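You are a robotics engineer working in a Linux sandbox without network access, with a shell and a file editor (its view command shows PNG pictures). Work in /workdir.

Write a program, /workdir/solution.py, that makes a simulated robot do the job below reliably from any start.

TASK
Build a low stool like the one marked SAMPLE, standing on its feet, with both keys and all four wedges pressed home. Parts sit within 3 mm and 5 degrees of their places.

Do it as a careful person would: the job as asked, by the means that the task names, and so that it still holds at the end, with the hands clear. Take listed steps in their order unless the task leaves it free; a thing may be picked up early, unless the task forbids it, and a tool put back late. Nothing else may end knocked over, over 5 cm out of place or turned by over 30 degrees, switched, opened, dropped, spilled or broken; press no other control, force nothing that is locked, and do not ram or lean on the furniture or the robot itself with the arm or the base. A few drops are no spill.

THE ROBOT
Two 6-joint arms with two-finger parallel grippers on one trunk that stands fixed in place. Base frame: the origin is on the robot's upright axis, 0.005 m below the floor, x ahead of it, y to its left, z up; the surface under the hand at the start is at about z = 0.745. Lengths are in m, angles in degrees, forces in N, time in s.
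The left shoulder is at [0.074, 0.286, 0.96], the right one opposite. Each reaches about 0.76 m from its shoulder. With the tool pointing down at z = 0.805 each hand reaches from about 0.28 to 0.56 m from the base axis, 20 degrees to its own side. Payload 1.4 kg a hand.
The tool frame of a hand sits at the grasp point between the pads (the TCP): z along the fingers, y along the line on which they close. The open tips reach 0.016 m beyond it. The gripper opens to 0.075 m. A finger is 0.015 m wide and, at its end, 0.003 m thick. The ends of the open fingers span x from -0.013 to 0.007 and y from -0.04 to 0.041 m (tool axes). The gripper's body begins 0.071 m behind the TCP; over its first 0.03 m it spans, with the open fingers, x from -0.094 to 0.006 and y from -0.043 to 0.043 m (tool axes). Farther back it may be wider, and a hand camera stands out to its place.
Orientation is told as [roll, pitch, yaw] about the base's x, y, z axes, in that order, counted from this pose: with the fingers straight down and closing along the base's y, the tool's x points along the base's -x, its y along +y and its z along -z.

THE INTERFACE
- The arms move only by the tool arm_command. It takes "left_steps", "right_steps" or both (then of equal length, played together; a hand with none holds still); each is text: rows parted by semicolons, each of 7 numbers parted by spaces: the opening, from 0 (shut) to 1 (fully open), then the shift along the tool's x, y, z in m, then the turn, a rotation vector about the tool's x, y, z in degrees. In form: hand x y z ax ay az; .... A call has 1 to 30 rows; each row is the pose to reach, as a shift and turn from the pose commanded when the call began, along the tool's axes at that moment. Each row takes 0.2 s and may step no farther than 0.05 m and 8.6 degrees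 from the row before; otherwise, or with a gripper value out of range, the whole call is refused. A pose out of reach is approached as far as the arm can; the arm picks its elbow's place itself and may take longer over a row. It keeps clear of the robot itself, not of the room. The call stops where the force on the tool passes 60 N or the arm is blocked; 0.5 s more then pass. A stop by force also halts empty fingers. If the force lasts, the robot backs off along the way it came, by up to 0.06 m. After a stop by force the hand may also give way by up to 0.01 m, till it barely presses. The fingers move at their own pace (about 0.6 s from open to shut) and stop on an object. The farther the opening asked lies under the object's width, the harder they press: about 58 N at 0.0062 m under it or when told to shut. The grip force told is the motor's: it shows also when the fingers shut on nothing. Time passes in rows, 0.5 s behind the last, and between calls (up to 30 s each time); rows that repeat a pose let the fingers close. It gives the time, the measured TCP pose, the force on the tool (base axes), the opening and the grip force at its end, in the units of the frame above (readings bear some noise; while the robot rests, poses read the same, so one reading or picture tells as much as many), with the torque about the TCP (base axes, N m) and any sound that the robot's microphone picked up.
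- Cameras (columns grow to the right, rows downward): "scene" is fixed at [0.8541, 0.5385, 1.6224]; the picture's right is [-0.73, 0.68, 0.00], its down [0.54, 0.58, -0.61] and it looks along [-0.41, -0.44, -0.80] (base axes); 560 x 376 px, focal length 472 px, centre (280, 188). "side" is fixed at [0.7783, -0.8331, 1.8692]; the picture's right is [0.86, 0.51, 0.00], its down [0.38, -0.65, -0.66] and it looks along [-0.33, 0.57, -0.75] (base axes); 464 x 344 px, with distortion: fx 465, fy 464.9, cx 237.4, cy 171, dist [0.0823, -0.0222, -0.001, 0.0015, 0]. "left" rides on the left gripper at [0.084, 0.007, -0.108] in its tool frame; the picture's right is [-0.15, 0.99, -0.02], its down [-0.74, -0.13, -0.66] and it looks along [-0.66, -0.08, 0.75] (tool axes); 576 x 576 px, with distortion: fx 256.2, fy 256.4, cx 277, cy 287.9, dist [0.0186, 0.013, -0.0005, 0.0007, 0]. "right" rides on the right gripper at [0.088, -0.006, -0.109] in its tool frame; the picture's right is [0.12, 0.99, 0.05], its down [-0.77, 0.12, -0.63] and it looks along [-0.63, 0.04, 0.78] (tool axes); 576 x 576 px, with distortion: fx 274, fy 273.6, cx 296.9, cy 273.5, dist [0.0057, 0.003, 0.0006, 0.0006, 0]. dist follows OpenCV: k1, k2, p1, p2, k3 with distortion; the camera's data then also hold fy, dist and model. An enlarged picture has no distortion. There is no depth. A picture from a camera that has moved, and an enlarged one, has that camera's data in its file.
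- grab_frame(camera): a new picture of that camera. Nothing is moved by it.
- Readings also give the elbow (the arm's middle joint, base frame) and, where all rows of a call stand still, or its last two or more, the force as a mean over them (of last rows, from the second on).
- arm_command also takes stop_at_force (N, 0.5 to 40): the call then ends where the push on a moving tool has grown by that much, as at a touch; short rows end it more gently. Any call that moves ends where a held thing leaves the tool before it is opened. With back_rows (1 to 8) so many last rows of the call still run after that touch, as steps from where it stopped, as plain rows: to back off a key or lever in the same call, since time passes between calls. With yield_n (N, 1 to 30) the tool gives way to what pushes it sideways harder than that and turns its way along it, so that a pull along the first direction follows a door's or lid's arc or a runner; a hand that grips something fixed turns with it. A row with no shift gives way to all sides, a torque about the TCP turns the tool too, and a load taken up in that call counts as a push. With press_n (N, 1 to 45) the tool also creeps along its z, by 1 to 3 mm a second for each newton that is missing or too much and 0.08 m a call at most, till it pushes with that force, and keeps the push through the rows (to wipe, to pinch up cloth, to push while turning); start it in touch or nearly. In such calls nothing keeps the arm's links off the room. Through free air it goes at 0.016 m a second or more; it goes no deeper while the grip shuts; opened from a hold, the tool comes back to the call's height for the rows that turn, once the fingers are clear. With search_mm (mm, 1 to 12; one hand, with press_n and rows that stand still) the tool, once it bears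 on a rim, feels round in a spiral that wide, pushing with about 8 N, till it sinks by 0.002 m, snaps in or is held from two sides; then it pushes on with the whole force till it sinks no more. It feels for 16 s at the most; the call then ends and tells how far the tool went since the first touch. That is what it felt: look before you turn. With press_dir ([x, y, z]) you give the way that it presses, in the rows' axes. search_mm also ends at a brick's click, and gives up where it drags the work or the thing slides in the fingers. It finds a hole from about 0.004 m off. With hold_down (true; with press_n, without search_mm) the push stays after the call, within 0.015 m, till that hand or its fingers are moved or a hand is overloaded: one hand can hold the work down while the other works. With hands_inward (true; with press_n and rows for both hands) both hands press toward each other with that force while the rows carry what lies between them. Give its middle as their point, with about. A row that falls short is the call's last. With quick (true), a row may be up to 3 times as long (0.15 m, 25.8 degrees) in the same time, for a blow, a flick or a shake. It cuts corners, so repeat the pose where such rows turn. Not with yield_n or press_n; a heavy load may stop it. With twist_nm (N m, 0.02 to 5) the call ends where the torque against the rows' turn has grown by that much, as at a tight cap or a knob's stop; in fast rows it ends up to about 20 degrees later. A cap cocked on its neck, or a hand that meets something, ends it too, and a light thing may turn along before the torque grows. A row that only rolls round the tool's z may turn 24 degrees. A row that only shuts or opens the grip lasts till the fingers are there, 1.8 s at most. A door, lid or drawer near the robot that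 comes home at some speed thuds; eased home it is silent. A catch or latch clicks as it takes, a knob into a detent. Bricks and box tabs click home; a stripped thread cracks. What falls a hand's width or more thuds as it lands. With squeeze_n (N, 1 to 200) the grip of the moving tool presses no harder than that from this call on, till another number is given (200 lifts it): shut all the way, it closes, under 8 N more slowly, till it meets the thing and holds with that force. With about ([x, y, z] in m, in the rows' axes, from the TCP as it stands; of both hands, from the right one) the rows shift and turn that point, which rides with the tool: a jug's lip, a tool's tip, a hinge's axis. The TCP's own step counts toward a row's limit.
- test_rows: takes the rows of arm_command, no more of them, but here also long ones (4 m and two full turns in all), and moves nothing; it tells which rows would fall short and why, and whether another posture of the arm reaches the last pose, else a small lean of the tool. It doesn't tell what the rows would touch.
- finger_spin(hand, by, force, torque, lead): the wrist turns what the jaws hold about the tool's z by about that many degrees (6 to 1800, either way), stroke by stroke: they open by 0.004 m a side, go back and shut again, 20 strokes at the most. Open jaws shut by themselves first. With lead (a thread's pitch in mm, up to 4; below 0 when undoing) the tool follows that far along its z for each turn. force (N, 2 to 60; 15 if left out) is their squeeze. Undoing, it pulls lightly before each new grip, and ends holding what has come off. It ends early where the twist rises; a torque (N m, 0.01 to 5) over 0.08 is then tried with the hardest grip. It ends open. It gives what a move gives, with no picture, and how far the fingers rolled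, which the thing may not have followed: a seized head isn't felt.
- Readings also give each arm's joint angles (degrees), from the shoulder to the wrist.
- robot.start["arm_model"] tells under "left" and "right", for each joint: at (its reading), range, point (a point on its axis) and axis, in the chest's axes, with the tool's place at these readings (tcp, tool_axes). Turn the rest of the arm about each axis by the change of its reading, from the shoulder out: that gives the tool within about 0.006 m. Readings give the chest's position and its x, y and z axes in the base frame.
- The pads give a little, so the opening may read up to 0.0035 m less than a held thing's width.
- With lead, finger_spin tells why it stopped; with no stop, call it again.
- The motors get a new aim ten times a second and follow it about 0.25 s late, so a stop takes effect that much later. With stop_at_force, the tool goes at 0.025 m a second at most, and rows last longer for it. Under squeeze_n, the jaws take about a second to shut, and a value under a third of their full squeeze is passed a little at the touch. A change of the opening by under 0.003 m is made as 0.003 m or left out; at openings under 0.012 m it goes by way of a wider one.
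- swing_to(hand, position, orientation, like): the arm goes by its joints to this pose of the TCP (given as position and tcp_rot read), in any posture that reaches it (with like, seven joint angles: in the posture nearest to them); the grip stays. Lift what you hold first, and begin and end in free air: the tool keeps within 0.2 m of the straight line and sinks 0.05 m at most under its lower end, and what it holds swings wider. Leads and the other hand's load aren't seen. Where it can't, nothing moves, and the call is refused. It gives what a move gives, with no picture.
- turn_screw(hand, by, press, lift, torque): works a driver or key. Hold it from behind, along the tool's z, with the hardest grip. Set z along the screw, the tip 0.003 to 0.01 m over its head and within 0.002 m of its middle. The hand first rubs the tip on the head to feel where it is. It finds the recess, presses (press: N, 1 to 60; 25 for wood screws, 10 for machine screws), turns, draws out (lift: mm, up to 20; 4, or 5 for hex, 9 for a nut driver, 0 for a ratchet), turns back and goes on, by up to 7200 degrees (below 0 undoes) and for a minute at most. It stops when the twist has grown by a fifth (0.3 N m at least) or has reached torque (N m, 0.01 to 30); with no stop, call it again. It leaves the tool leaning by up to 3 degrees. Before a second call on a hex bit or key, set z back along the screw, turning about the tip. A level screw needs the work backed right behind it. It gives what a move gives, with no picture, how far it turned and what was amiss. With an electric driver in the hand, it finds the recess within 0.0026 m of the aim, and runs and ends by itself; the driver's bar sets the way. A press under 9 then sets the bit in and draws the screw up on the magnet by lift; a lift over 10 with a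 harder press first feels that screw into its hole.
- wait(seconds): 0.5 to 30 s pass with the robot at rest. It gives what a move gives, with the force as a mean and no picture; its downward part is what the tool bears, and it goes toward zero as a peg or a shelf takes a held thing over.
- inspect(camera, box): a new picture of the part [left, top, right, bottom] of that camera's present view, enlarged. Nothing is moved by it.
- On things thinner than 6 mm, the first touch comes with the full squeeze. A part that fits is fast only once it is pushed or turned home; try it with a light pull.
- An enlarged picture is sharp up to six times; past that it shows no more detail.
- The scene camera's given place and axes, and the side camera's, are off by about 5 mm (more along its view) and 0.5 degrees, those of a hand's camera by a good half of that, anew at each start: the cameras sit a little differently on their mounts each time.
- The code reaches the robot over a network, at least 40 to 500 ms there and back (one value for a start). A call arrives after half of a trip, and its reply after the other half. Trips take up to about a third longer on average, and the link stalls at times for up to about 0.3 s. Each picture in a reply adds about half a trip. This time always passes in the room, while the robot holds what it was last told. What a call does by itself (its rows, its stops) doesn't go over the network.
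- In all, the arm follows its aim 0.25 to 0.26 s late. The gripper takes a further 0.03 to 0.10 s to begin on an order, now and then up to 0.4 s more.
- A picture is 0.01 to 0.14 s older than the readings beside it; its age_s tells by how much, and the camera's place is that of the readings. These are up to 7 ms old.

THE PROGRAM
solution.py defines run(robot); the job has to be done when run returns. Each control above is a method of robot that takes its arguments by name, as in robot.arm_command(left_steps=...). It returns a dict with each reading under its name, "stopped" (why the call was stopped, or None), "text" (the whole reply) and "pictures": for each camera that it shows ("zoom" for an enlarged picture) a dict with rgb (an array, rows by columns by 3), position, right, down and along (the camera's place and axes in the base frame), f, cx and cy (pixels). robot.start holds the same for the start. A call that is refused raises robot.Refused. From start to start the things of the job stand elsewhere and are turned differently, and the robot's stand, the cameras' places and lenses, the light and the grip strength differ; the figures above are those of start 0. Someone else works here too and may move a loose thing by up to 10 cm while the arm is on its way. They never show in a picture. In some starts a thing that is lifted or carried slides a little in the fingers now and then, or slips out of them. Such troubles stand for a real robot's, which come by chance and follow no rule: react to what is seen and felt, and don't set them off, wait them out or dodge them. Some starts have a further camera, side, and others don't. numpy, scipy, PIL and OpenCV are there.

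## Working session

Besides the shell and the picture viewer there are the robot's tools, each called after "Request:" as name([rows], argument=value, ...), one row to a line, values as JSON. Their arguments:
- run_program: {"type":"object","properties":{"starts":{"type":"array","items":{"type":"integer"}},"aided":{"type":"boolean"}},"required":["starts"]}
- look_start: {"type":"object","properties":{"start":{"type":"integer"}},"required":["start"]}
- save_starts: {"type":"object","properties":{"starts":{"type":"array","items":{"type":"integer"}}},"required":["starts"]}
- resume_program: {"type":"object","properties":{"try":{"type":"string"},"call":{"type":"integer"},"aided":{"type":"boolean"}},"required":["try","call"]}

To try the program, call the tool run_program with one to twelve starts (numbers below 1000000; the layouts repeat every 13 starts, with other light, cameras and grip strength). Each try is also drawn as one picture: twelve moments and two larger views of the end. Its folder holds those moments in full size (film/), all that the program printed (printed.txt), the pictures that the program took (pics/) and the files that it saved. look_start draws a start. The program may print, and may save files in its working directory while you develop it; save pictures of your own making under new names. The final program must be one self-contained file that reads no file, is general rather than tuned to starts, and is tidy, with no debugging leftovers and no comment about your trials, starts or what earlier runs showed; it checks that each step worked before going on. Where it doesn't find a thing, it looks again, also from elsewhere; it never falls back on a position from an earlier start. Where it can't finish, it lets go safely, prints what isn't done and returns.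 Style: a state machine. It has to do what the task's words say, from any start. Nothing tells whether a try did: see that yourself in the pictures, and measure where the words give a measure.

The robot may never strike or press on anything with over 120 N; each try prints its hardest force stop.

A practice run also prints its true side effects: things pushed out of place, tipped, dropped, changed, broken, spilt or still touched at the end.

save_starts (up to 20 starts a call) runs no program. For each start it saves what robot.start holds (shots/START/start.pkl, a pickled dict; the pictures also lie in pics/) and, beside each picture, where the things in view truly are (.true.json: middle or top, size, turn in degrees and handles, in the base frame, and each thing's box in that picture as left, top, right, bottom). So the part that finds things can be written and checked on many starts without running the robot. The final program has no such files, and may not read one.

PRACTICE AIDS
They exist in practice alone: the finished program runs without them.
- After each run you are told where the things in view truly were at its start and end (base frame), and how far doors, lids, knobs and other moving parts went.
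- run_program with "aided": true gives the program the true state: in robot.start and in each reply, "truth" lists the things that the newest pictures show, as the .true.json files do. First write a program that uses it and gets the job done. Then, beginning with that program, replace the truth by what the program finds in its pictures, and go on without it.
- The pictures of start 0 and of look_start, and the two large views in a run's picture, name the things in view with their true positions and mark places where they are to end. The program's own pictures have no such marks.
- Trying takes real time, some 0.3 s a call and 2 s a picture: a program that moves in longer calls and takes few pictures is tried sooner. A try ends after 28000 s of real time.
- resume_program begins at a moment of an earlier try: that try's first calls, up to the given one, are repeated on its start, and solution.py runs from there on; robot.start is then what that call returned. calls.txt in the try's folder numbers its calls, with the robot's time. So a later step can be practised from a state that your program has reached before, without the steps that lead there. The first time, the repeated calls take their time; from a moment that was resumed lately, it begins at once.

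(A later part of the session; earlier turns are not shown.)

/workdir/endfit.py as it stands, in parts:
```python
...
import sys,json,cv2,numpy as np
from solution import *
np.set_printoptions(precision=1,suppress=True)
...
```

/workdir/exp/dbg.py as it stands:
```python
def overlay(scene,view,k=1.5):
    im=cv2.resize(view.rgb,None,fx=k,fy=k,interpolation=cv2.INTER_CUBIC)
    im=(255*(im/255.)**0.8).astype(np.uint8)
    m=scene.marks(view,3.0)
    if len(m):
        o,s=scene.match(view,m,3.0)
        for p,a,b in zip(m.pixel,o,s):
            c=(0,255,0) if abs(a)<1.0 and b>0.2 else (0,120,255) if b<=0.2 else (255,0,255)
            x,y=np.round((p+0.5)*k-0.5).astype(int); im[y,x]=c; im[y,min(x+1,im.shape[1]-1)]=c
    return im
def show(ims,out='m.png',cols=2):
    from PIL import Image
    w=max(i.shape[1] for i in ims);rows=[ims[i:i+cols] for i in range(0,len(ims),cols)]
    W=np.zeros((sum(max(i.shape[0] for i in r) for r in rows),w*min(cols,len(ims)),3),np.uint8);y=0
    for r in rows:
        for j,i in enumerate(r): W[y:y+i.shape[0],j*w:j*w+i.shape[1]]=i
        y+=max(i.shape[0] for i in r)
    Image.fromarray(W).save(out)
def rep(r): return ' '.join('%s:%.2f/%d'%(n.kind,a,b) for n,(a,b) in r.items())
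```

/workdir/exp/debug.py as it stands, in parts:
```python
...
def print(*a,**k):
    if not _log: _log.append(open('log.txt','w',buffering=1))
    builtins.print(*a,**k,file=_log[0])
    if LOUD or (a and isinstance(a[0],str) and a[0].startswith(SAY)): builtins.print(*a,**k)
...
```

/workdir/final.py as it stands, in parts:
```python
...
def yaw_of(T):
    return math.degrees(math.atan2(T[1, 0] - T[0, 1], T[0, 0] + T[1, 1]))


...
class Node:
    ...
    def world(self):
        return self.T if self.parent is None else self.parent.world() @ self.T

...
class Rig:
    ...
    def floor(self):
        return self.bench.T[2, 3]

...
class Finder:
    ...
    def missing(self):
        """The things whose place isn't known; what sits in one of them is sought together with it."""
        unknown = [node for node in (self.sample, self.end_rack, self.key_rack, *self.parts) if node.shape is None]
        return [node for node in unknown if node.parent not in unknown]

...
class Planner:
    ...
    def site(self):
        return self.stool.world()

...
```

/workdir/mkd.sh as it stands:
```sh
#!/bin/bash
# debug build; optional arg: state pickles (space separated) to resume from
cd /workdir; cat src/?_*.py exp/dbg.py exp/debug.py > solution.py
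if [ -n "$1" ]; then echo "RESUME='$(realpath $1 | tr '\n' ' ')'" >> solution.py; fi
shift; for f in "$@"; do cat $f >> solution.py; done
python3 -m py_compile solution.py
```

```bash
cd /workdir && ls runs/109_start127/pics/*.png | sort -V | tail -14 | xargs -n1 basename | tr '\n' ' '; echo; ls runs/109_start130/pics/*.png | sort -V | xargs -n1 basename | tr '\n' ' ' | cut -c1-1500; echo; sed -n '/^class Finder/,$p' src/g_find.py | sed -n 20,175p
```

```text
1048_zoom.png 1049_zoom.png 1050_scene.png 1051_side.png 1054_left.png 1055_zoom.png 1056_zoom.png 1057_zoom.png 1058_zoom.png 1061_right.png 1062_zoom.png 1063_zoom.png 1064_zoom.png 1065_zoom.png 
000_left.png 000_right.png 000_scene.png 000_side.png 004_scene.png 005_side.png 006_left.png 007_right.png 010_left.png 012_left.png 015_left.png 018_left.png 020_left.png 024_right.png 027_right.png 029_right.png 032_right.png 034_right.png 037_scene.png 038_side.png 039_scene.png 040_side.png 041_left.png 042_right.png 046_left.png 047_zoom.png 048_zoom.png 049_zoom.png 053_right.png 054_zoom.png 055_zoom.png 058_right.png 059_zoom.png 060_zoom.png 064_left.png 065_zoom.png 066_zoom.png 067_zoom.png 068_zoom.png 072_right.png 073_zoom.png 074_zoom.png 075_zoom.png 076_zoom.png 079_right.png 080_zoom.png 081_zoom.png 082_zoom.png 083_zoom.png 085_right.png 086_zoom.png 089_right.png 090_zoom.png 093_right.png 094_zoom.png 098_left.png 099_zoom.png 100_zoom.png 101_zoom.png 102_zoom.png 106_right.png 107_zoom.png 108_zoom.png 109_zoom.png 110_zoom.png 112_right.png 113_zoom.png 114_zoom.png 115_zoom.png 116_zoom.png 122_scene.png 123_side.png 125_scene.png 126_side.png 127_left.png 128_right.png 130_right.png 131_zoom.png 132_zoom.png 133_zoom.png 134_zoom.png 138_left.png 139_zoom.png 140_zoom.png 141_zoom.png 142_zoom.png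 146_right.png 147_zoom.png 148_zoom.png 149_zoom.png 150_zoom.png 152_right.png 153_zoom.png 154_zoom.png 155_zoom.png 156_zoom.png 160_left.png 161_zoom.png 162_zoom.png 163_zoom.png 164_zoom.png 166_left.png 167_zoom.png 168_zoom.png 169_zoom.png 170_zoom.png 171_left.png 172_zoom.png 173_zoom.png 174_zoom.png 176_zoom.png 179_right.png 180_zoom.png 183

    def missing(self):
        """The things whose place isn't known; what sits in one of them is sought together with it."""
        unknown = [node for node in (self.sample, self.end_rack, self.key_rack, *self.parts) if node.shape is None]
        return [node for node in unknown if node.parent not in unknown]

    def guesses(self, node, view, timber, fallen):
        """First poses for a thing that stands on the bench, or may have fallen over there, as (score, pose)."""
        scale = self.scene.scale
        if node is self.key_rack:
            beside = pose(np.array(KEY_RACK_PLACE) * scale / 1000)
            return [(1.0, self.end_rack.T @ flip @ beside) for flip in (np.eye(4), HALF_TURN) if self.end_rack.shape]
        shape = SHAPES["racked ends" if node is self.end_rack else node.kind]
        rests = [np.eye(3)]
        if fallen:
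            rests += [rot(Z, yaw) @ rest for rest in RESTS[node.kind][1:] for yaw in (0, 180)]
        return [guess for rest in rests for guess in self.sweep(view, timber, make_outline(shape, scale, rest))]

    def trial(self, views, node, T, spread):
        """How well a thing fits some views from a first pose on, and the scene's poses with it."""
        scene = self.scene
        before, cov, parent = scene.snapshot(), scene.cov.copy(), node.parent
        scene.reset(node, self.rig.bench, T, *spread, WORLD)
        self.show(node, True)
        report = scene.fit(views)
        shares, weights = np.array([report.get(member, (0, 0)) for member in scene.family(node)]).T
        after = scene.snapshot()
        self.show(node, False)
        scene.restore(before)
        scene.cov, node.parent = cov, parent
        return shares @ np.sqrt(weights) / (np.sqrt(weights).sum() + 1), after

    def find(self, view, lost=()):
        """Look in a view for the missing things on the bench and pose those found. Lost parts may lie on any face."""
        loose = [part for part in self.parts
                 if part.kind in LOOSE or (part.kind == "end" and part.parent is self.rig.bench)]
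        for group in ([self.sample], [self.end_rack], [self.key_rack], loose):
            while self.find_one({node.kind: node for node in group if node in self.missing()}.values(), view, lost):
                pass

    def find_one(self, nodes, view, lost):
        if not nodes:
            return False
        timber = self.timber(view)
        guesses = [(*guess, node) for node in nodes for guess in self.guesses(node, view, timber, node in lost)]
        best = (0.6 if lost else 0.5, None, None)
        for _, T, node in sorted(guesses, key=lambda guess: -guess[0])[:12 if lost else 6]:
            best = max(best, (*self.trial([view], node, T, ON_BENCH), node), key=lambda option: option[0])
            if DEBUG and lost: print('   ',node.kind,round(_,2),T[:2,3]*1000,round(yaw_of(T)),'rest',rest_of(node.kind,T) if node.kind in RESTS else 0,'best',round(best[0],2))
            if best[0] > 0.7 and not lost:
                break
        _, poses, node = best
        if node:
            self.scene.restore(poses)
            self.scene.reset(node, self.rig.bench, node.T, (80, 80, 0.01), (0.01, 0.01, 20), WORLD)
            self.show(node, True)
            self.scene.measure(view, node)
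            self.scene.loosen(node, (1.5, 1.5, 0), (0, 0, 1), WORLD)
        return node is not None

    def stray_wood(self, view, kind):
        """Places where a view shows wood that no known thing accounts for, as (area, point)."""
        mask = np.uint8(self.timber(view, kind in PINS) > 0.3)
        mask = cv2.morphologyEx(mask, cv2.MORPH_OPEN, np.ones((3, 3), np.uint8))
        _, _, stats, centres = cv2.connectedComponentsWithStats(mask)
        camera = view.camera.world()
        rays = view.rays(centres[1:]) @ camera[:3, :3].T
        depths = (self.rig.floor() + 0.015 - camera[2, 3]) / np.minimum(rays[:, 2], -0.01)
        depths = np.minimum(depths, self.scene.cast(view, centres[1:])[0])
        points = camera[:3, 3] + depths[:, None] * rays
        areas = stats[1:, cv2.CC_STAT_AREA] * (depths / view.focal[0]) ** 2
        return [(area, point) for area, point in zip(areas, points)
                if area > 0.25 * SHAPES[kind].radius * min(SHAPES[kind].radius, 0.03)
                and np.all((WORK_AREA[0] < point[:2]) & (point[:2] < WORK_AREA[1]))]

    def tumble(self, kind, views, point):
        """Poses near a point, turned in any way, at which a part lies in the stray wood of all views; best first."""
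        shape, scale, floor, random = SHAPES[kind], self.scene.scale, self.rig.floor(), np.random.default_rng(0)
        cloud, radius = (inner_points(shape, 48) - shape.middle) * scale, shape.radius * scale
        timbers = [self.timber(view, kind in PINS) for view in views]

        def shade(points):
            return np.mean([lookup(timber, view.project(apply(inv(view.camera.world()), points)))
                            for view, timber in zip(views, timbers)], axis=0)

        def rate(places, turns):
            points = cloud @ turns.transpose(0, 2, 1) + places[:, None]
            return shade(points).mean(1) - 20 * np.maximum(floor - points[..., 2].min(1), 0)

        places = random.uniform(-0.06, 0.06, (40000, 3)) + (*point[:2], max(point[2] - 0.04, floor + 0.06))
        places = random.choice(places[np.argsort(-shade(places[:, None])[:, 0])[:200]], 20000)
        turns = Rotation.from_quat(random.normal(size=(len(places), 4))).as_matrix()
        best = np.argsort(-rate(places, turns))[:60]
        places, turns = places[best], turns[best]
        for stride in np.geomspace(0.3, 0.015, 40):
            steps = stride * random.normal(size=(len(places), 20, 6)) * (np.arange(20) > 0)[:, None]
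            places = (places[:, None] + 0.5 * radius * steps[..., :3]).reshape(-1, 3)
            twists = steps[..., 3:].reshape(-1, 3) * (0.5 + np.ptp(cloud, axis=0) / radius)
            turns = np.repeat(turns, 20, axis=0) @ turned(twists)
            scores = rate(places, turns).reshape(-1, 20)
            best = scores.argmax(1) + 20 * np.arange(len(scores))
            places, turns = places[best], turns[best]
        found = []
        for index in np.argsort(-scores.max(1)):
            T = pose(places[index] - floor * Z, turns[index]) @ pose(-shape.middle * scale)
            for twin in (plainest(kind, scale, twin) for twin in (T, T @ half_turn(kind, scale, Y))):
                if scores[index].max() > 0.15 and not any(is_near(twin, U, radius / 4, 25) for U in found):
                    found.append(twin)
                    if DEBUG>1: print('    tumble %.2f'%scores[index].max(),places[index]*1000,twin[2,:3]*100)
        return found

    def find_fallen(self, part, outlines, views, point):
        """Look for a part near a point, however it lies: by its outline in some views and its edges in the newest."""
        scale, kind = self.scene.scale, part.kind
        starts = [(plainest(kind, scale, inv(self.rig.bench.T) @ part.world()), ASKEW)]
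        for T in self.tumble(kind, outlines, point)[:6]:
            lie = lying_pose(SHAPES[kind], scale, RESTS[kind][rest_of(kind, T)])
            upright = T @ inv(lie)
            if tilt_of(upright) < 25 and upright[2, 3] < 0.006:
                starts.append((flat_pose(*upright[:2, 3], 0, yaw_of(upright)) @ lie, FLAT))
            starts.append((T, ASKEW))
        self.adopt(part, views, starts)

    def confirm(self, part, views):
        """Tell by close views on which face a part lies, if on any; from afar that is easily mistaken."""
        self.show(part, False)
        guesses = [guess for view in views[-2:] for guess in self.guesses(part, view, self.timber(view), True)]
        guesses.sort(key=lambda guess: (rest_of(part.kind, guess[1]), -guess[0]))
        self.adopt(part, views, [(T, ON_BENCH) for _, T in guesses] + [(part.T, ON_BENCH)])

    def adopt(self, part, views, starts):
        """Pose a missing part by the best of some first poses with their spreads, if that suits some views."""
        best = (0.55, None, None)
        for T, spread in starts:
            share, poses = self.trial(views, part, T, spread)
            if DEBUG: print('    trial',spread is FLAT,'%.2f'%share,T[:3,3]*1000,poses[0][self.scene.nodes.index(part)][2,:3]*100)
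            best = max(best, (share + 0.03 * (spread is FLAT), poses, spread), key=lambda option: option[0])
            if best[0] > 0.85:
                break
        _, poses, spread = best
        if poses:
            self.scene.restore(poses)
            self.scene.reset(part, self.rig.bench, part.T, *spread, WORLD)
            self.show(part, True)

    def near_edge(self, views):
        """The bench's near edge, to which the racks stand square, as a pose on it whose y axis points inward."""
        frame = self.key_rack.world() @ pose(SHAPES["key rack"].low * self.scene.scale * Y)
        along, inward = np.meshgrid(np.arange(-0.8, 0.1, 0.01), np.arange(0, -0.13, -0.002))
        points = apply(frame, np.dstack([along, inward, 0 * along]))
        steps = []
        for view in views:
            pixels = view.project(apply(inv(view.camera.world()), points))
            free = view.inside(pixels, 8) & (self.scene.cast(view, pixels.reshape(-1, 2))[1] < 0).reshape(along.shape)
            colour = cv2.blur(lookup(view.colour, pixels), (1, 5))[:, free.all(0)] if free.all(0).any() else None
            if colour is not None:
                steps.append(np.linalg.norm(colour[6:] - colour[:-6], axis=2) / (colour[3:-3, :, 0] + 30))
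```

View /workdir/runs/109_start130/film.png

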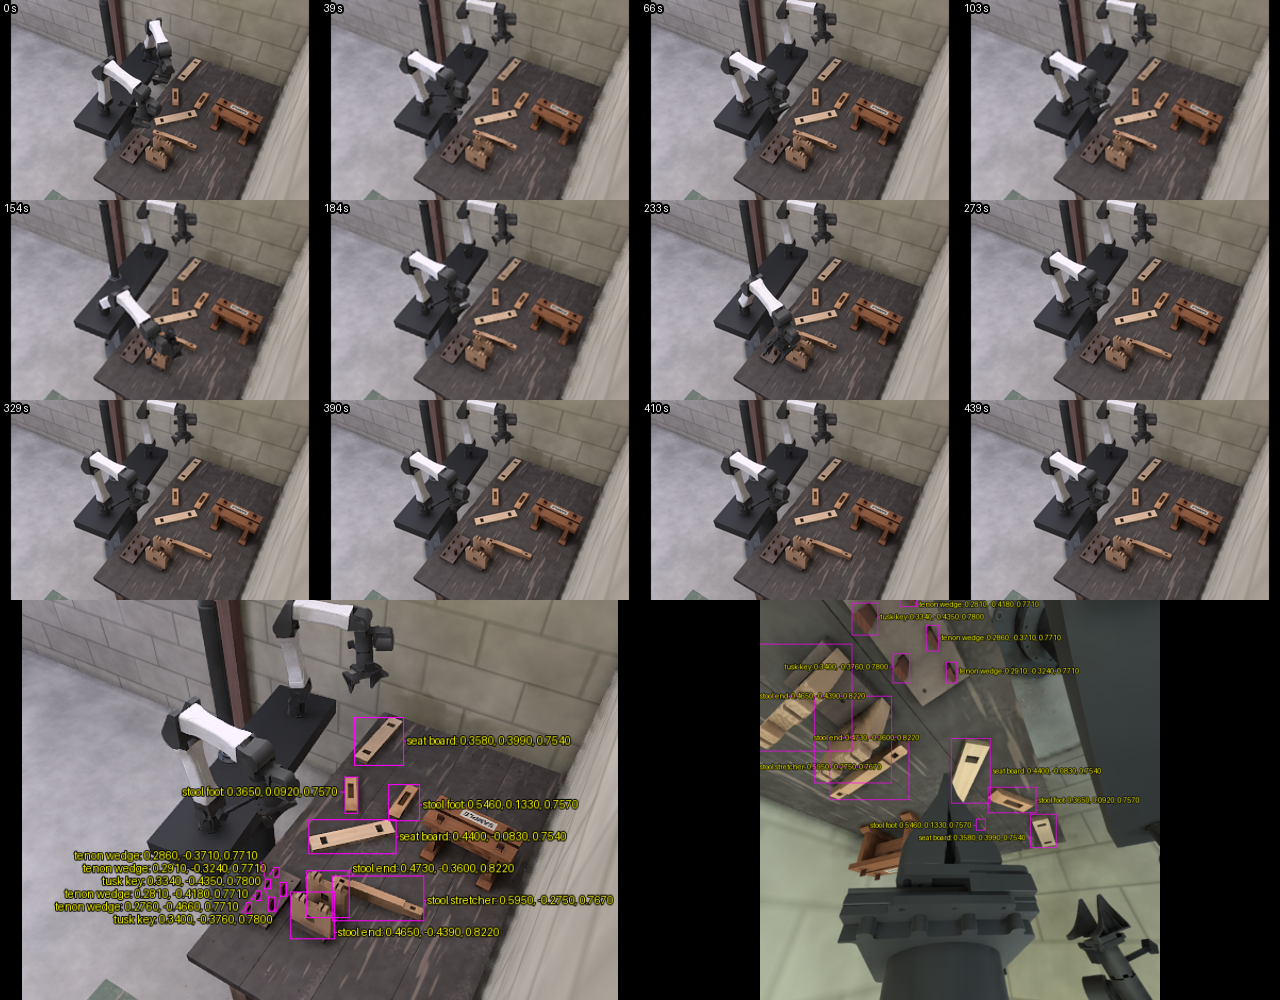

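```bash
cd /workdir && ls exp; cat > exp/tosite.py <<'E'

def _show(self, tag):
    f = self.finder
    for n in (f.sample, f.end_rack, f.key_rack, *f.parts):
        if n.parent is self.rig.bench: print('!!', tag, n.kind, n.shape is not None, n.world()[:3, 3] * 1000, round(yaw_of(n.world())))
    print('!!', tag, 'scale %.3f floor %.1f' % (self.scene.scale, self.rig.floor() * 1000))
_survey0, _site0 = Job.survey, Job.choose_site
def survey(self):
    r = _survey0(self)
    if self.finder.missing(): _show(self, 'survey')
    return r
def choose_site(self):
    _show(self, 'site')
    try: _site0(self)
    except Setback as e: print('!!', e)
    print('!! sited', self.sited, self.planner.site[:2, 3] * 1000, yaw_of(self.planner.site))
Job.survey, Job.choose_site = survey, choose_site
E
./mkd.sh "" exp/tosite.py; sed -i 's/from solution import/from solution_v15 import/' endfit.py; (timeout 550 python3 endfit.py runs/109_start127 0.426 0.002 0.749 -80 0.938 1054_left,1058_zoom 1061_right,1064_zoom > endfit127.txt 2>&1 &) ; head -c 300 runs/109_start127/pics/{1054_left,1057_zoom,1058_zoom,1061_right,1064_zoom,1065_zoom}.json
```

```text
arg.py
dbg.py
debug.py
dims.py
dropat.py
e1.py
e10.py
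e11.py
e12.py
e13.py
e2.py
e3.py
e4.py
e5.py
e6.py
e7.py
e8.py
e9.py
inject.py
kin0.py
lab2.py
nolead.py
old_plan.py
patch.py
plot.py
proud.py
quiet.py
rests.py
rig0.py
rig1.py
stale.py
stopframe.py
stopkeys.py
stoptip.py
tipspy.py
x.py
x2.py
==> runs/109_start127/pics/1054_left.json <==
{"position": [0.3321, 0.3432, 0.9565], "right": [0.8777, 0.4592, 0.137], "down": [-0.2251, 0.1428, 0.9638], "along": [0.4231, -0.8768, 0.2287], "f": 241.7, "cx": 305.3, "cy": 276.8, "fy": 241.4, "dist": [0.0432, -0.0066, 0.0002, -0.0002, 0], "model": "radial", "age_s": 0.109}
==> runs/109_start127/pics/1057_zoom.json <==
{"position": [0.2119, -0.4185, 1.1028], "right": [-0.8212, 0.5607, -0.1063], "down": [0.2777, 0.5553, 0.7839], "along": [0.4986, 0.6142, -0.6117], "f": 1365.2, "cx": -95.6, "cy": -130.2, "age_s": 0.107}
==> runs/109_start127/pics/1058_zoom.json <==
{"position": [0.3321, 0.3432, 0.9565], "right": [0.8778, 0.4592, 0.137], "down": [-0.2251, 0.1428, 0.9638], "along": [0.423, -0.8768, 0.2287], "f": 729.6, "cx": 426.1, "cy": 677.7, "age_s": 0.104}
==> runs/109_start127/pics/1061_right.json <==
{"position": [0.3567, -0.4025, 0.9584], "right": [-0.8129, 0.5387, -0.2213], "down": [-0.2362, 0.0423, 0.9708], "along": [0.5324, 0.8414, 0.0928], "f": 227.9, "cx": 297.1, "cy": 279.2, "fy": 228.1, "dist": [-0.0025, 0.0165, -0.0008, -0.0014, 0], "model": "radial", "age_s": 0.098}
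==> runs/109_start127/pics/1064_zoom.json <==
{"position": [0.3567, -0.4025, 0.9584], "right": [-0.8129, 0.5387, -0.2213], "down": [-0.2363, 0.0423, 0.9708], "along": [0.5323, 0.8414, 0.0929], "f": 924.0, "cx": -52.4, "cy": 585.5, "age_s": 0.114}
==> runs/109_start127/pics/1065_zoom.json <==
{"position": [0.2205, 0.4309, 1.1096], "right": [0.7583, 0.6497, 0.0531], "down": [0.3459, -0.4701, 0.812], "along": [0.5526, -0.5974, -0.5813], "f": 1460.4, "cx": 755.8, "cy": -49.0, "age_s": 0.112}
```

Request:
run_program(starts=[130], aided=true)

```text
start 130: the program ran to its end; ended at 63 s after 32 calls; force stops 0; side effects: none; picture: runs/110_start130/film.png
truly, at the start (base frame, m): stool stretcher middle [0.498, -0.254, 0.767], turned 179.0 degrees; stool end middle [0.473, -0.36, 0.822], turned -96.0 degrees; stool foot middle [0.365, 0.092, 0.757], turned -158.0 degrees; seat board middle [0.44, -0.083, 0.754], turned 40.0 degrees; tusk key middle [0.34, -0.376, 0.78], turned -96.0 degrees; stool end middle [0.465, -0.439, 0.822], turned -96.0 degrees; stool foot middle [0.546, 0.133, 0.757], turned 173.0 degrees; seat board middle [0.358, 0.399, 0.754], turned 81.0 degrees; tusk key middle [0.334, -0.435, 0.78], turned -96.0 degrees; tenon wedge middle [0.291, -0.324, 0.771], turned -96.0 degrees; tenon wedge middle [0.286, -0.371, 0.771], turned -96.0 degrees; tenon wedge middle [0.281, -0.418, 0.771], turned -96.0 degrees; tenon wedge middle [0.276, -0.466, 0.771], turned -96.0 degrees
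truly, at the end (base frame, m): stool stretcher middle [0.498, -0.254, 0.767], turned 179.0 degrees; stool end middle [0.473, -0.36, 0.822], turned -96.0 degrees; stool foot middle [0.365, 0.092, 0.757], turned -158.0 degrees; seat board middle [0.44, -0.083, 0.754], turned 40.0 degrees; tusk key middle [0.34, -0.376, 0.78], turned -96.0 degrees; stool end middle [0.465, -0.439, 0.822], turned -96.0 degrees; stool foot middle [0.546, 0.133, 0.757], turned 173.0 degrees; seat board middle [0.358, 0.399, 0.754], turned 81.0 degrees; tusk key middle [0.334, -0.435, 0.78], turned -96.0 degrees; tenon wedge middle [0.291, -0.324, 0.771], turned -96.0 degrees; tenon wedge middle [0.286, -0.371, 0.771], turned -96.0 degrees; tenon wedge middle [0.281, -0.418, 0.771], turned -96.0 degrees; tenon wedge middle [0.276, -0.466, 0.771], turned -96.0 degrees
!! site sample True [791.3  -9.  747.3] 169
!! site end rack True [ 468.6 -398.5  747.3] 84
!! site key rack True [ 310.7 -397.   747.3] -96
!! site board True [356.7 398.6 747.3] 81
!! site board True [439.6 -81.9 747.3] 40
!! site stretcher True [ 497.1 -253.1  747.3] -1
!! site foot True [544.3 132.9 747.3] 173
!! site foot True [364.6  91.8 747.3] 23
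!! site scale 0.987 floor 747.3
!! sited True [365. -90.] -90.00000118660867
```

```bash
cd /workdir && cp solution_v15.py solution.py; cat endfit127.txt | cut -c1-120; cat off.py | head -60; sed -n '/^class Arm/,$p' src/e_arm.py; head -45 runs/109_start130/calls.txt | tr '\n' ';'
```

```text
1054_left,1058_zoom agreement 0.90
1061_right,1064_zoom agreement 0.84
end       vs stretcher origin [-0.5 -0.4  0.6] middle [-0.3 -0.2  0.6] rot [-0.2  0.1 -0.2] | end       vs stool origin 
stretcher vs stretcher origin [0. 0. 0.] middle [-0.  0. -0.] rot [0. 0. 0.] | stretcher vs stool origin [ 0.1  0.1 -0.2
end       vs stretcher origin [ 1.5 -1.   1. ] middle [ 1.2 -0.3  0.9] rot [-0.8 -0.4  0.5] | end       vs stool origin 
key       vs stretcher origin [-1.5 -0.4  0.2] middle [-0.6 -0.2  0.2] rot [-0.5  1.7 -0.1] | key       vs stool origin 
key       vs stretcher origin [ 0.6  0.3 -0.3] middle [ 0.2 -0.1 -0.3] rot [ 0.8 -0.8  0.2] | key       vs stool origin 
board     vs stretcher origin [-0.4  0.6  0.6] middle [-0.4  0.6  0.6] rot [-0.1  0.1  0.2] | board     vs stool origin 
board     vs stretcher origin [-0.1  0.6  0.4] middle [-0.   0.6  0.4] rot [-0.   0.1  0.2] | board     vs stool origin 
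wedge     vs stretcher origin [-3.2 -0.   0.1] middle [-1.2  0.   0. ] rot [-0.1  6.6  0.1] | wedge     vs stool origin 
wedge     vs stretcher origin [0.1 0.  0.7] middle [0.1 0.1 0.7] rot [-0.3  0.1 -0.1] | wedge     vs stool origin [ 0.1 
wedge     vs stretcher origin [ 0.6 -1.2 -0. ] middle [ 1.4 -3.4 -0.2] rot [ 7.8  2.8 -0.7] | wedge     vs stool origin 
wedge     vs stretcher origin [-0.8  0.7  2.6] middle [-0.4  0.7  2.6] rot [ 0.   1.5 -0.1] | wedge     vs stool origin 
{'foot0': (np.float64(0.94), 16), 'foot1': (np.float64(0.88), 61), 'end2': (np.float64(0.89), 22), 'stretcher3': (np.flo
"""offline helper: load the debug build and a state pickle"""
import os
os.environ['OMP_NUM_THREADS']=os.environ['OPENBLAS_NUM_THREADS']='1'
import sys,runpy,types
def env(path=None):
    src=''.join(open(f).read() for f in sorted(__import__('glob').glob(os.environ.get('SRC','/workdir/src')+'/?_*.py'))+['/workdir/exp/dbg.py','/workdir/exp/debug.py'])
    g={'__name__':'<run_path>'}; exec(compile(src,'solution.py','exec'),g); g['print']=print
    if path:
        class R: start={}; Refused=Exception
        spy=g['Spy'](R()); g['job'],g['state']=g['load'](path,spy)
    return g
class Arm:
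    """One arm: where it truly is, learnt from its camera, and commands that allow for its friction."""

    def __init__(self, robot, scene, hand):
        self.scene, self.hand, self.side = scene, hand, 1 if hand == "left" else -1
        self.shoulder = JOINT_PLACES[0] * (1, -self.side, 1)
        self.errors = scene.reserve(np.radians([0.5, 0.35, 0.4, 2.5, 1.7, 2.5]))
        self.wander = scene.reserve(np.radians(WANDER[0]))
        self.skew = scene.reserve(scene.spread((2, 2, 1.5), (0.15, 0.35, 0.15)))
        scene.values[[self.skew[4], self.errors[1]]] = np.radians([-0.9, 0.35])
        # The joints may be off by degrees, yet in mid-reach the fingertips are off by millimetres only.
        usual = tool_pose((0.42, 0.3 * self.side, 0.85))
        effect = jacobian(hand, joint_frames(hand, inverse(hand, usual)), usual[:3, 3])
        scene.tie(self.skew[:3], self.errors, -effect[:3])
        self.tool = scene.add(Node(hand + " tool", None, np.eye(4)))
        self.tool.unknowns = np.r_[self.errors, self.wander, self.skew]
        self.mount = inv(self.read_pose(robot.start)) @ camera_pose(robot.start["pictures"][hand])
        self.camera = scene.add(Node(hand, self.tool, self.mount), 3.0, 0.35)
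        self.palm = scene.add(Node(hand + " palm", self.tool, np.eye(4), palm_shape(self.mount), "robot"))
        self.fingers = [scene.add(Node(hand + " finger", self.tool, np.eye(4), finger_shape(side), "robot"))
                        for side in (1, -1)]
        self.links = [scene.add(Node(hand + " link", None, np.eye(4), shape, "robot")) for shape in link_shapes()]
        self.q = np.delete(np.array(robot.start[hand + "_joint angles"], float), 2)
        self.lean, self.lead = np.zeros(6), np.zeros(6)
        self.aim = self.q.copy()
        self.grip, self.width, self.force = 1.0, FULL_OPENING, np.zeros(3)
        self.load, self.gripped, self.fumbles = None, 0.0, 0
        self.source = self.way_out = None
        self.sense(robot.start)

    def read_pose(self, reply):
        turn = Rotation.from_euler("xyz", reply[self.hand + "_tcp_rot"], degrees=True).as_matrix()
        return pose(reply[self.hand + "_position"], turn @ DOWN)

    def sense(self, reply):
        self.width = reply[self.hand + "_width"]
        self.force = np.array(reply.get(self.hand + "_mean force", reply[self.hand + "_ft_force"]), float)
        q = inverse(self.hand, self.read_pose(reply))
        listed = np.delete(np.array(reply[self.hand + "_joint angles"], float), 2)
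        self.locate(q if np.abs(q - listed).max() < 0.5 else listed)

    def sense_picture(self, data):
        """A hand's picture carries a newer reading of that hand."""
        q = inverse(self.hand, camera_pose(data) @ inv(self.mount))
        if np.abs(q - self.q).max() < 3:
            self.locate(q)

    def locate(self, q):
        """Pose the arm's nodes from read joint angles; what has moved is known less well."""
        scene = self.scene
        keep = np.exp(-np.abs(q - self.q) / 3.0 - 0.02)
        scene.values = scene.values.copy()
        scene.values[self.wander] *= keep
        scene.cov[self.wander, :] *= keep[:, None]
        scene.cov[:, self.wander] *= keep
        scene.cov[self.wander, self.wander] += (1 - keep ** 2) * np.radians(WANDER[int(self.load is not None)]) ** 2
        self.q = q
        frames = joint_frames(self.hand, self.joints())
        T = self.tool.T = frames[-1]
        local = np.kron(np.eye(2), T[:3, :3].T) @ jacobian(self.hand, frames, T[:3, 3])
        nudged = self.skewing(joint_frames(self.hand, q), 1e-5 * np.eye(7, 6))
        self.tool.basis = np.hstack([local, local, local @ np.radians(nudged[:6] - nudged[6]).T / 1e-5])
        for link, frame in zip(self.links, frames[1:4]):
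            link.T = frame
        gap = self.width if self.load is None else self.gripped
        for finger, side in zip(self.fingers, (1, -1)):
            finger.T = pose((0, side * gap / 2, 0))

    def skewing(self, frames, nudges=0.0):
        """The angles by which the joints are off through the shift and turn of the whole workspace."""
        point, twist = frames[-1, :3, 3], np.eye(6)
        twist[:3, 3:] = np.cross(np.eye(3), point - self.shoulder).T
        effect = np.linalg.lstsq(jacobian(self.hand, frames, point), twist, rcond=None)[0]
        return bounded(np.degrees((self.scene.values[self.skew] + nudges) @ effect.T))

    def error(self, q):
        """True joint angles less read ones, at some read ones."""
        values, frames = self.scene.values, joint_frames(self.hand, q)
        steady = np.degrees(values[self.errors] + values[self.wander]) - BACKLASH * self.lean
        return steady + sag(self.hand, frames) + self.skewing(frames)

    def joints(self):
        return self.q + self.error(self.q)

    def reading(self, true):
        """What the motors would read at some true joint angles."""
        q = true
        for _ in range(12):
            miss = true - q - self.error(q)
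            q = q + 0.85 * miss
            if np.abs(miss).max() < 0.01:
                break
        return q

    def leeway(self, T):
        """Roughly how many degrees the motors stay within their limits at a tool pose or a stack of them."""
        shift, turn = 0.1 * self.scene.values[self.skew].reshape(2, 3)
        true = inverse(self.hand, T)
        nudged = inverse(self.hand, pose(self.shoulder + shift, turned(turn)) @ pose(-self.shoulder) @ T)
        read = true - bounded(10 * (nudged - true)) - np.degrees(self.scene.values[self.errors])
        return np.fmin(leeway(read), (true[..., 2] - 22) / 2)

    def strain(self, T, least=2.5):
        """A cost for tool poses that grows toward the arm's limits and is infinite within some degrees of them."""
        room = self.leeway(T)
        return np.where(room > least, 30 / np.maximum(room + 1, 1) ** 1.5, np.inf)

    def trim(self, gain=1.0):
        """At rest in free air: correct the reckoned command by the reading."""
        self.aim = self.aim + gain * (self.q + FRICTION * self.lean - self.aim)

    def levers(self, point):
        """The shift of a point of the tool per radian of each joint."""
        return jacobian(self.hand, joint_frames(self.hand, self.joints()), point)[:3]

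    def yielding(self, force, point):
        """The angles by which the command must lead the joints for a point of the tool to push with a force."""
        return np.degrees(self.levers(point).T @ force / STIFFNESS)

    def bearing(self, T, force, point):
        """The pose and lead with which a point of the tool yields to a force upward only, from a pose."""
        lead = self.yielding(force, point)
        return lifted(T, -self.levers(point)[2] @ np.radians(lead)), lead

    def hand_bodies(self, tools, opening):
        """The hand's solids at a stack of tool poses, each with the extra room that it should get."""
        for finger, side in zip(self.fingers, (1, -1)):
            yield Solid(finger.shape, 1.0, tools @ pose((0, side * opening / 2, 0))), 0.0
        yield Solid(self.palm.shape, 1.0, tools), 0.003

    def bodies(self, path, opening, carried=()):
        """The same for the whole arm and its load along a path of joint angles."""
        frames = np.array([joint_frames(self.hand, q) for q in path])
        yield from self.hand_bodies(frames[:, -1], opening)
        for shape, size, T in carried:
            yield Solid(shape, size, frames[:, -1] @ T), 0.0
        for index, link in enumerate(self.links):
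            yield Solid(link.shape, 1.0, frames[:, index + 1]), 0.008

    def solids(self, q, opening):
        return [Solid(shape, size, T[0]) for (shape, size, T), _ in self.bodies([q], opening)]

    def rows(self, path, leads=()):
        """Rows that take the true joints along a path, the command leading them by some angles."""
        last, at = self.aim, self.joints()
        rows = []
        for q, self.lead in itertools.zip_longest(path, leads, fillvalue=np.zeros(6)):
            self.lean = np.clip(self.lean + (q - at) / (0.25 * FRICTION), -1, 1)
            at = q
            aim = self.reading(q) + FRICTION * self.lean + self.lead
            aim = np.clip(aim, JOINT_LIMITS[:, 0] + 0.3, JOINT_LIMITS[:, 1] - 0.3)
            rows += [(step, self.lean) for step in self._steps(last, aim)]
            last = aim
        return rows

    def _steps(self, start, goal):
        """Joint angles from start to goal, close enough together for a row each."""
        for count in itertools.count(int(np.abs(goal - start).max() / 9.0) + 1):
            steps = np.linspace(start, goal, count + 1)
            tools = [forward(self.hand, q) for q in steps]
            if all(distance(A, B) < 0.045 and angle_between(A, B) < 7.8 for A, B in zip(tools, tools[1:])):
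                return steps[1:]

    def text(self, rows):
        origin = inv(forward(self.hand, self.aim))
        steps = [origin @ forward(self.hand, aim) for aim, _ in rows]
        return "; ".join(" ".join("%.6f" % v for v in (self.grip, *T[:3, 3], *np.degrees(rotvec(T)))) for T in steps)
1 3.3 s arm_command;2 5.1 s arm_command;3 5.3 s grab_frame;4 5.5 s grab_frame;5 5.7 s grab_frame;6 5.9 s grab_frame;7 15.9 s arm_command;8 16.0 s grab_frame;9 20.6 s arm_command;10 20.7 s grab_frame;11 24.7 s arm_command;12 24.8 s grab_frame;13 30.4 s arm_command;14 30.5 s grab_frame;15 34.6 s arm_command;16 34.8 s grab_frame;17 38.8 s arm_command;18 41.1 s arm_command;19 41.2 s grab_frame;20 46.0 s arm_command;21 46.2 s grab_frame;22 50.3 s arm_command;23 50.5 s grab_frame;24 57.7 s arm_command;25 57.8 s grab_frame;26 61.6 s arm_command;27 61.8 s grab_frame;28 65.8 s arm_command;29 65.9 s grab_frame;30 66.1 s grab_frame;31 66.5 s grab_frame;32 66.7 s grab_frame;33 66.9 s grab_frame;34 67.1 s grab_frame;35 70.7 s arm_command;36 75.2 s arm_command;37 75.3 s grab_frame;38 75.6 s inspect;39 75.8 s inspect;40 76.0 s inspect;41 81.1 s arm_command;42 84.0 s arm_command;43 84.2 s grab_frame;44 84.4 s inspect;45 84.6 s inspect;
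```

Request:
save_starts(starts=[130,127])

```text
shots/130: start.pkl, pics/000_scene.true.json, pics/000_right.true.json, pics/000_left.true.json, pics/000_side.true.json
shots/127: start.pkl, pics/000_scene.true.json, pics/000_right.true.json, pics/000_left.true.json, pics/000_side.true.json
```

```bash
cd /workdir && cat exp/dbg.py | head -60; sed -n 1,52p exp/debug.py; sed -n 66,120p exp/debug.py; sed -n '/^class Finder/q;p' src/g_find.py; sed -n '/    def near_edge/,$p' src/g_find.py | tail -n +12
```

```text
def overlay(scene,view,k=1.5):
    im=cv2.resize(view.rgb,None,fx=k,fy=k,interpolation=cv2.INTER_CUBIC)
    im=(255*(im/255.)**0.8).astype(np.uint8)
    m=scene.marks(view,3.0)
    if len(m):
        o,s=scene.match(view,m,3.0)
        for p,a,b in zip(m.pixel,o,s):
            c=(0,255,0) if abs(a)<1.0 and b>0.2 else (0,120,255) if b<=0.2 else (255,0,255)
            x,y=np.round((p+0.5)*k-0.5).astype(int); im[y,x]=c; im[y,min(x+1,im.shape[1]-1)]=c
    return im
def show(ims,out='m.png',cols=2):
    from PIL import Image
    w=max(i.shape[1] for i in ims);rows=[ims[i:i+cols] for i in range(0,len(ims),cols)]
    W=np.zeros((sum(max(i.shape[0] for i in r) for r in rows),w*min(cols,len(ims)),3),np.uint8);y=0
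    for r in rows:
        for j,i in enumerate(r): W[y:y+i.shape[0],j*w:j*w+i.shape[1]]=i
        y+=max(i.shape[0] for i in r)
    Image.fromarray(W).save(out)
def rep(r): return ' '.join('%s:%.2f/%d'%(n.kind,a,b) for n,(a,b) in r.items())


import pickle,time,copy
np.set_printoptions(precision=1,suppress=True,linewidth=190)
KIND={'stool foot':'foot','stool end':'end','stool stretcher':'stretcher','seat board':'board','tusk key':'key','tenon wedge':'wedge'}
import builtins
_log=[]
def print(*a,**k):
    if not _log: _log.append(open('log.txt','w',buffering=1))
    builtins.print(*a,**k,file=_log[0])
    if LOUD or (a and isinstance(a[0],str) and a[0].startswith(SAY)): builtins.print(*a,**k)
LOUD=False; SAY=('!!','Not done','Done')
class Spy:
    def __init__(s,robot): s._r=robot; s.start=robot.start; s.Refused=robot.Refused; s.truth=robot.start.get('truth'); s.n=0; s.t=0
    def __getattr__(s,k):
        if k.startswith('__'): raise AttributeError(k)
        def f(**kw):
            r=getattr(s._r,k)(**kw); s.n+=1
            if r.get('truth'): s.truth=r['truth']
            if 'left_position' in r:
                with open('readings.txt','a') as f: f.write('%d %s rows %s '%(s.n,k,[(h[0],kw[h+'_steps'].count(';')+1) for h in HANDS if h+'_steps' in kw])+' '.join('%s p%s F%s w%.1f g%.0f'%(h[0],np.array(r[h+'_position'])*1000,np.array(r.get(h+'_mean force',r[h+'_ft_force'])),r[h+'_width']*1000,r[h+'_grasp_force']) for h in HANDS if h+'_steps' in kw)+'\n')
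            if 'heard' in r['text'] and 'heard' not in r: print('KEYS',list(r))
            for l in r['text'].split('\n'):
                if not l.startswith(('time','left_','right_','chest','left joints','right joints','truth')) and 'left_position' in r and l.strip(): print('   >> [%d]'%s.n,l[:200])
            return r
        return f
class Debug:
    n=0; t0=time.time()
    def __gt__(s,o): return False
    def looked(s,hands,views,report,subjects):
        sc=hands.scene; robot=hands.rig.robot; out=[]
        for n in subjects:
            t='%s %.2f/%d'%(n.kind,*report.get(n,(0,0)))
            if robot.truth and n.shape:
                c=apply(n.world(),n.shape.middle*sc.scale); ts=[x for x in robot.truth if KIND.get(x['name'])==n.kind]
                if ts:
                    x=min(ts,key=lambda x:np.linalg.norm(x['centre']-c)); t+=' e%s z%s t%s'%((c-x['centre'])*1000,np.round(1000*(x['foot_top_z'][0]-s.z0),1),x.get('tilt'))
            out.append(t)
        print('  look %d [%d] %s'%(s.n,robot.n,''.join(v.camera.kind[:2].replace('le','L').replace('ri','R').replace('sc','c').replace('si','s') for v in views)),' | '.join(out),s.inno,'  low:',rep({n:v for n,v in report.items() if v[0]<0.55 and v[1]>5 and n not in subjects}))
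        show([np.pad(o,((0,576-o.shape[0]),(0,576-o.shape[1]),(0,0))) for o in (overlay(sc,v,1)[:576,:576] for v in views)],'look%03d.jpg'%s.n,min(3,len(views))); s.n+=1
    def moved(s,rig,node,a,b,after,how):
        sa,w=a[node]; sb=b.get(node,(0,0))[0]
        if sb>sa+0.04+1.5/w:
            D=inv(after[0][rig.scene.nodes.index(node)])@node.T
            print('   MOVED',node.kind,'in',node.parent.kind,'%.2f->%.2f/%d'%(sa,sb,w),D[:3,3]*1000,np.degrees(rotvec(D)),how)
    def plan(s,part,p):
        print(' PLAN',part.kind,p.arm.hand,'at',apply(p.grasp,PAD)*1000,'close','xyz'[np.abs(p.grasp[:3,1]).argmax()],'tilt',round(math.degrees(math.asin(np.clip(-p.grasp[2,0],-1,1)))),'to',p.way[-1][:3,3]*1000,round(yaw_of(p.way[-1])))
    def setback(s,job,e):
        import traceback
        if not isinstance(e,Setback): raise e
        print('!! [%d]'%job.rig.robot.n,str(e)[:90],[f.name for f in traceback.extract_tb(e.__traceback__)][1:4],[a.load.kind for a in job.rig.arms.values() if a.load])
    def final(s,job):
            if type(o).__module__==Job.__module__ and not isinstance(o,type):
                if isinstance(o,tuple): return type(o),tuple(o)
                return object.__new__,(type(o),),o.__dict__
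            return NotImplemented
    r=job.rig.robot
    start={k:v for k,v in r.start.items()}
    with open(path,'wb') as f: P(f).dump((job,name,r.n,Debug.n if 0 else DEBUG.n,DEBUG.z0,start))
def load(path,robot):
    class U(pickle.Unpickler):
        def persistent_load(s,p): return robot if p[0]=='robot' else SHAPES[p[1]] if p[0]=='shape' else globals()[p[1]]
    job,name,robot.n,DEBUG.n,DEBUG.z0,robot.start=U(open(path,'rb')).load()
    for n in job.scene.nodes:
        if 'slot' in n.__dict__: n.unknowns=n.__dict__.pop('slot')
    job.__dict__.setdefault('refound',set()); job.__dict__.setdefault('searched',[])
    if job.planner: job.planner.__dict__.setdefault('visited',[])
    for sl in job.slots:
        sl.__dict__.setdefault('limit',0.0)
    for p in job.parts:
        if p.parent is job.rig.bench and tilt_of(p.T)>45: p.T=plainest(p.kind,job.scene.scale,p.T)
    return job,getattr(job,name)
DEBUG=Debug()
_fit=Rig.fit
def fit(self,views,*a,**k):
    sc=self.scene; v0=sc.values.copy(); P=sc.cov.copy(); cams={n:self.cameras[n].world() for n in HANDS}
    r=_fit(self,views,*a,**k); DEBUG.inno=''
    for n,arm in self.arms.items():
        if any(v.camera is arm.camera for v in views):
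            H=np.zeros((6,len(P))); H[:,arm.tool.unknowns]=arm.tool.basis
            d=H@(sc.values-v0); DEBUG.inno+=' %s:chi%.0f/%.1fmm'%(n[0],d@np.linalg.solve(H@P@H.T,d),1000*np.linalg.norm(d[:3]))
    return r
Rig.fit=fit
RESUME=None
_run=run
def run(robot):
    robot=Spy(robot); DEBUG.z0=robot.truth[0]['foot_top_z'][0] if robot.truth else 0.74
    if robot.truth and not RESUME: DEBUG.z0=[t for t in robot.truth if t['name']=='seat board'][0]['foot_top_z'][0]; print('true floor',DEBUG.z0,'scale',[t for t in robot.truth if t['name']=='seat board'][0]['size'][0]/.28)
    try:
        if RESUME:
            now=dict(robot.start)
            def miss(p):
                job,_=load(p,robot); return sum(np.abs(a.q-np.delete(np.array(now[h+'_joint angles']),2)).sum() for h,a in job.rig.arms.items())
            job,state=load(min(RESUME.split(),key=miss),robot); job.run(state)
        else: _run(robot)
    except Exception as e:
        import traceback; print(traceback.format_exc())
        print('!! CRASH [%d]'%robot.n,repr(e),[f.name for f in traceback.extract_tb(e.__traceback__)][2:])


# ----------------------------------------------------------------------------
# Finding things
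# ----------------------------------------------------------------------------

# Where the racks hold their parts, in millimetres from the rack's middle on the bench.
RACKED = {"end rack": [("end", (x, 0, 22)) for x in (-40, 40)],
          "key rack": [("key", (x, 27.5, 4)) for x in (-25, 35)]
          + [("wedge", (x, -27.5, 8)) for x in (-72, -24, 24, 72)]}
KEY_RACK_PLACE = (15.5, -164, 0)
LOOSE = ("board", "board", "stretcher", "foot", "foot")
WORK_AREA = np.array([(0.15, -0.8), (1.15, 0.9)])
# How far first poses may be off, in millimetres and degrees.
ON_BENCH = (8, 8, 0.01), (0.01, 0.01, 4)
FLAT = (3, 3, 0.01), (0.01, 0.01, 4)
ASKEW = 3, 6

Outline = collections.namedtuple("Outline", "T inner ring")


def scattered(points, count):
    """Some of the points, as far apart as they come."""
    chosen, gaps = [0], np.full(len(points), np.inf)
    while len(chosen) < min(count, len(points)):
        gaps = np.minimum(gaps, np.linalg.norm(points - points[chosen[-1]], axis=1))
        chosen.append(int(gaps.argmax()))
    return points[chosen]


def inner_points(shape, count):
    points = np.random.default_rng(0).uniform(shape.low, shape.high, (6000, 3))
    return scattered(points[shape.gap(points) < -min(0.003, shape.radius / 40)], count)


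def make_outline(shape, scale, rest):
    """How a shape rests over the origin, with points within it and pairs of points of which one is seen beside it."""
    T, (width, length, height) = lying_pose(shape, scale, rest), np.ptp(shape.corners @ rest.T, axis=0) * scale
    x, y = width / 2 + 0.008, length / 2 + 0.008
    sides = itertools.pairwise([(x, y), (-x, y), (-x, -y), (x, -y), (x, y)])
    ring = scattered(np.vstack([np.linspace(a, b, 40) for a, b in sides]), 32)
    return Outline(T, apply(T, inner_points(shape, 60) * scale),
                   np.array([np.column_stack([ring, np.full(len(ring), z)]) for z in (0, height)]))


                steps.append(np.linalg.norm(colour[6:] - colour[:-6], axis=2) / (colour[3:-3, :, 0] + 30))
        if not steps:
            return frame
        profile = np.minimum(np.hstack(steps), 0.3).mean(1)
        if DEBUG>1: print((profile*100).round().astype(int))
        first = np.flatnonzero(profile > 0.85 * profile.max())[0]
        return frame @ pose(inward[first + 3, 0] * Y) if profile.max() > 1.5 * np.median(profile) else frame

    def cover(self, view, nodes, tops=False):
        """The pixels of a view that some things may cover, or that their top faces surely do."""
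        mask = np.zeros(view.rgb.shape[:2], np.uint8)
        for node in nodes:
            corners = node.shape.corners
            for piece in [corners[corners[:, 2] > node.shape.middle[2]]] if tops else node.shape.pieces:
                points = apply(inv(view.camera.world()) @ node.world(), piece * self.scene.size_of(node))
                if points[:, 2].min() > 0.02:
                    cv2.fillConvexPoly(mask, cv2.convexHull(view.project(points).round().astype(np.int32)), 1)
        rim = 2 * math.ceil(view.focal[0] / 500) + 1
        return (cv2.erode if tops else cv2.dilate)(mask, np.ones((rim, rim), np.uint8)) > 0

    def timber(self, view, dark=False):
        """A picture that is 1 on pale wood, or on dark, -1 off it and 0 where a known thing is in the way.

        Dark wood shows on the racks and on top of the boards, too."""
        nodes = [node for node in self.scene.nodes if node.shape and not (dark and node.stuff == "rack")]
        bare = ~self.cover(view, nodes) & (view.border > 0)
        seat = (self.cover(view, [node for node in nodes if dark and node.kind == "board"], True) & (view.border > 0)
                & ~self.cover(view, [node for node in nodes if node.stuff == "robot" or node.kind == "wedge"]))
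        rgb = cv2.GaussianBlur(view.rgb.astype(np.float32), (0, 0), 1.0) + 6
        woodiness = 2.2 * np.log(rgb[..., 0] / rgb[..., 1]) if dark else cv2.GaussianBlur(view.wood, (0, 0), 1.0)
        bench = view.project(apply(inv(view.camera.world()), self._grid(0.01)))
        column, row = bench[view.inside(bench)].astype(int).T
        levels = woodiness[row, column][bare[row, column]]
        level = np.percentile(levels, 20 if dark else 35) if len(levels) else np.inf
        if seat.any():
            level = np.where(seat, np.median(woodiness[seat]) + 0.1, level)
        return np.float32(np.clip((woodiness - level - 0.42) / (0.12 if dark else 0.2), -1, 1) * (bare | seat))

    def _grid(self, step):
        x, y = np.meshgrid(*(np.arange(low, high, step) for low, high in WORK_AREA.T))
        return np.column_stack([x.ravel(), y.ravel(), np.full(x.size, self.rig.floor())])

    def sweep(self, view, timber, outline):
        """The likeliest poses on the bench for an outline, as (score, pose)."""
        back = inv(view.camera.world()).astype(np.float32)

        def shade(spots, points):
            local = apply(back, spots).astype(np.float32)[:, None] + (points @ back[:3, :3].T).astype(np.float32)
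            return lookup(timber, view.project(local))

        def rate(spots, yaw):
            R = rot(Z, yaw)
            inner = shade(spots, outline.inner @ R.T)
            ring = np.minimum(*(shade(spots, level @ R.T) for level in outline.ring))
            return sum(hits.sum(1) / (np.abs(hits).sum(1) + 0.25 * hits.shape[1]) for hits in (inner, -ring)) / 1.6

        step = np.clip(np.ptp(outline.inner[:, :2], axis=0).min() / 3, 0.004, 0.012)
        spots = self._grid(step)
        core = outline.inner[np.argsort(np.linalg.norm(outline.inner[:, :2], axis=1))[:30:4]]
        spots = spots[shade(spots, core).max(1) > 0.5]
        if not len(spots):
            return []
        yaws = np.arange(0, 180, np.clip(np.degrees(1.3 * step / np.abs(outline.inner[:, :2]).max()), 4, 12))
        scores = np.array([rate(spots, yaw) for yaw in yaws])
        found = []
        while len(found) < 3 and scores.max() > 0.3:
            turn_index, spot = np.unravel_index(scores.argmax(), scores.shape)
            found.append((scores.max(), flat_pose(*spots[spot] - self.rig.floor() * Z, yaws[turn_index]) @ outline.T))
            near = np.linalg.norm(spots - spots[spot], axis=1) < 3.5 * step
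            scores[np.ix_(np.abs(wrap(yaws - yaws[turn_index], 180)) < 20, near)] = -1
        return found
```

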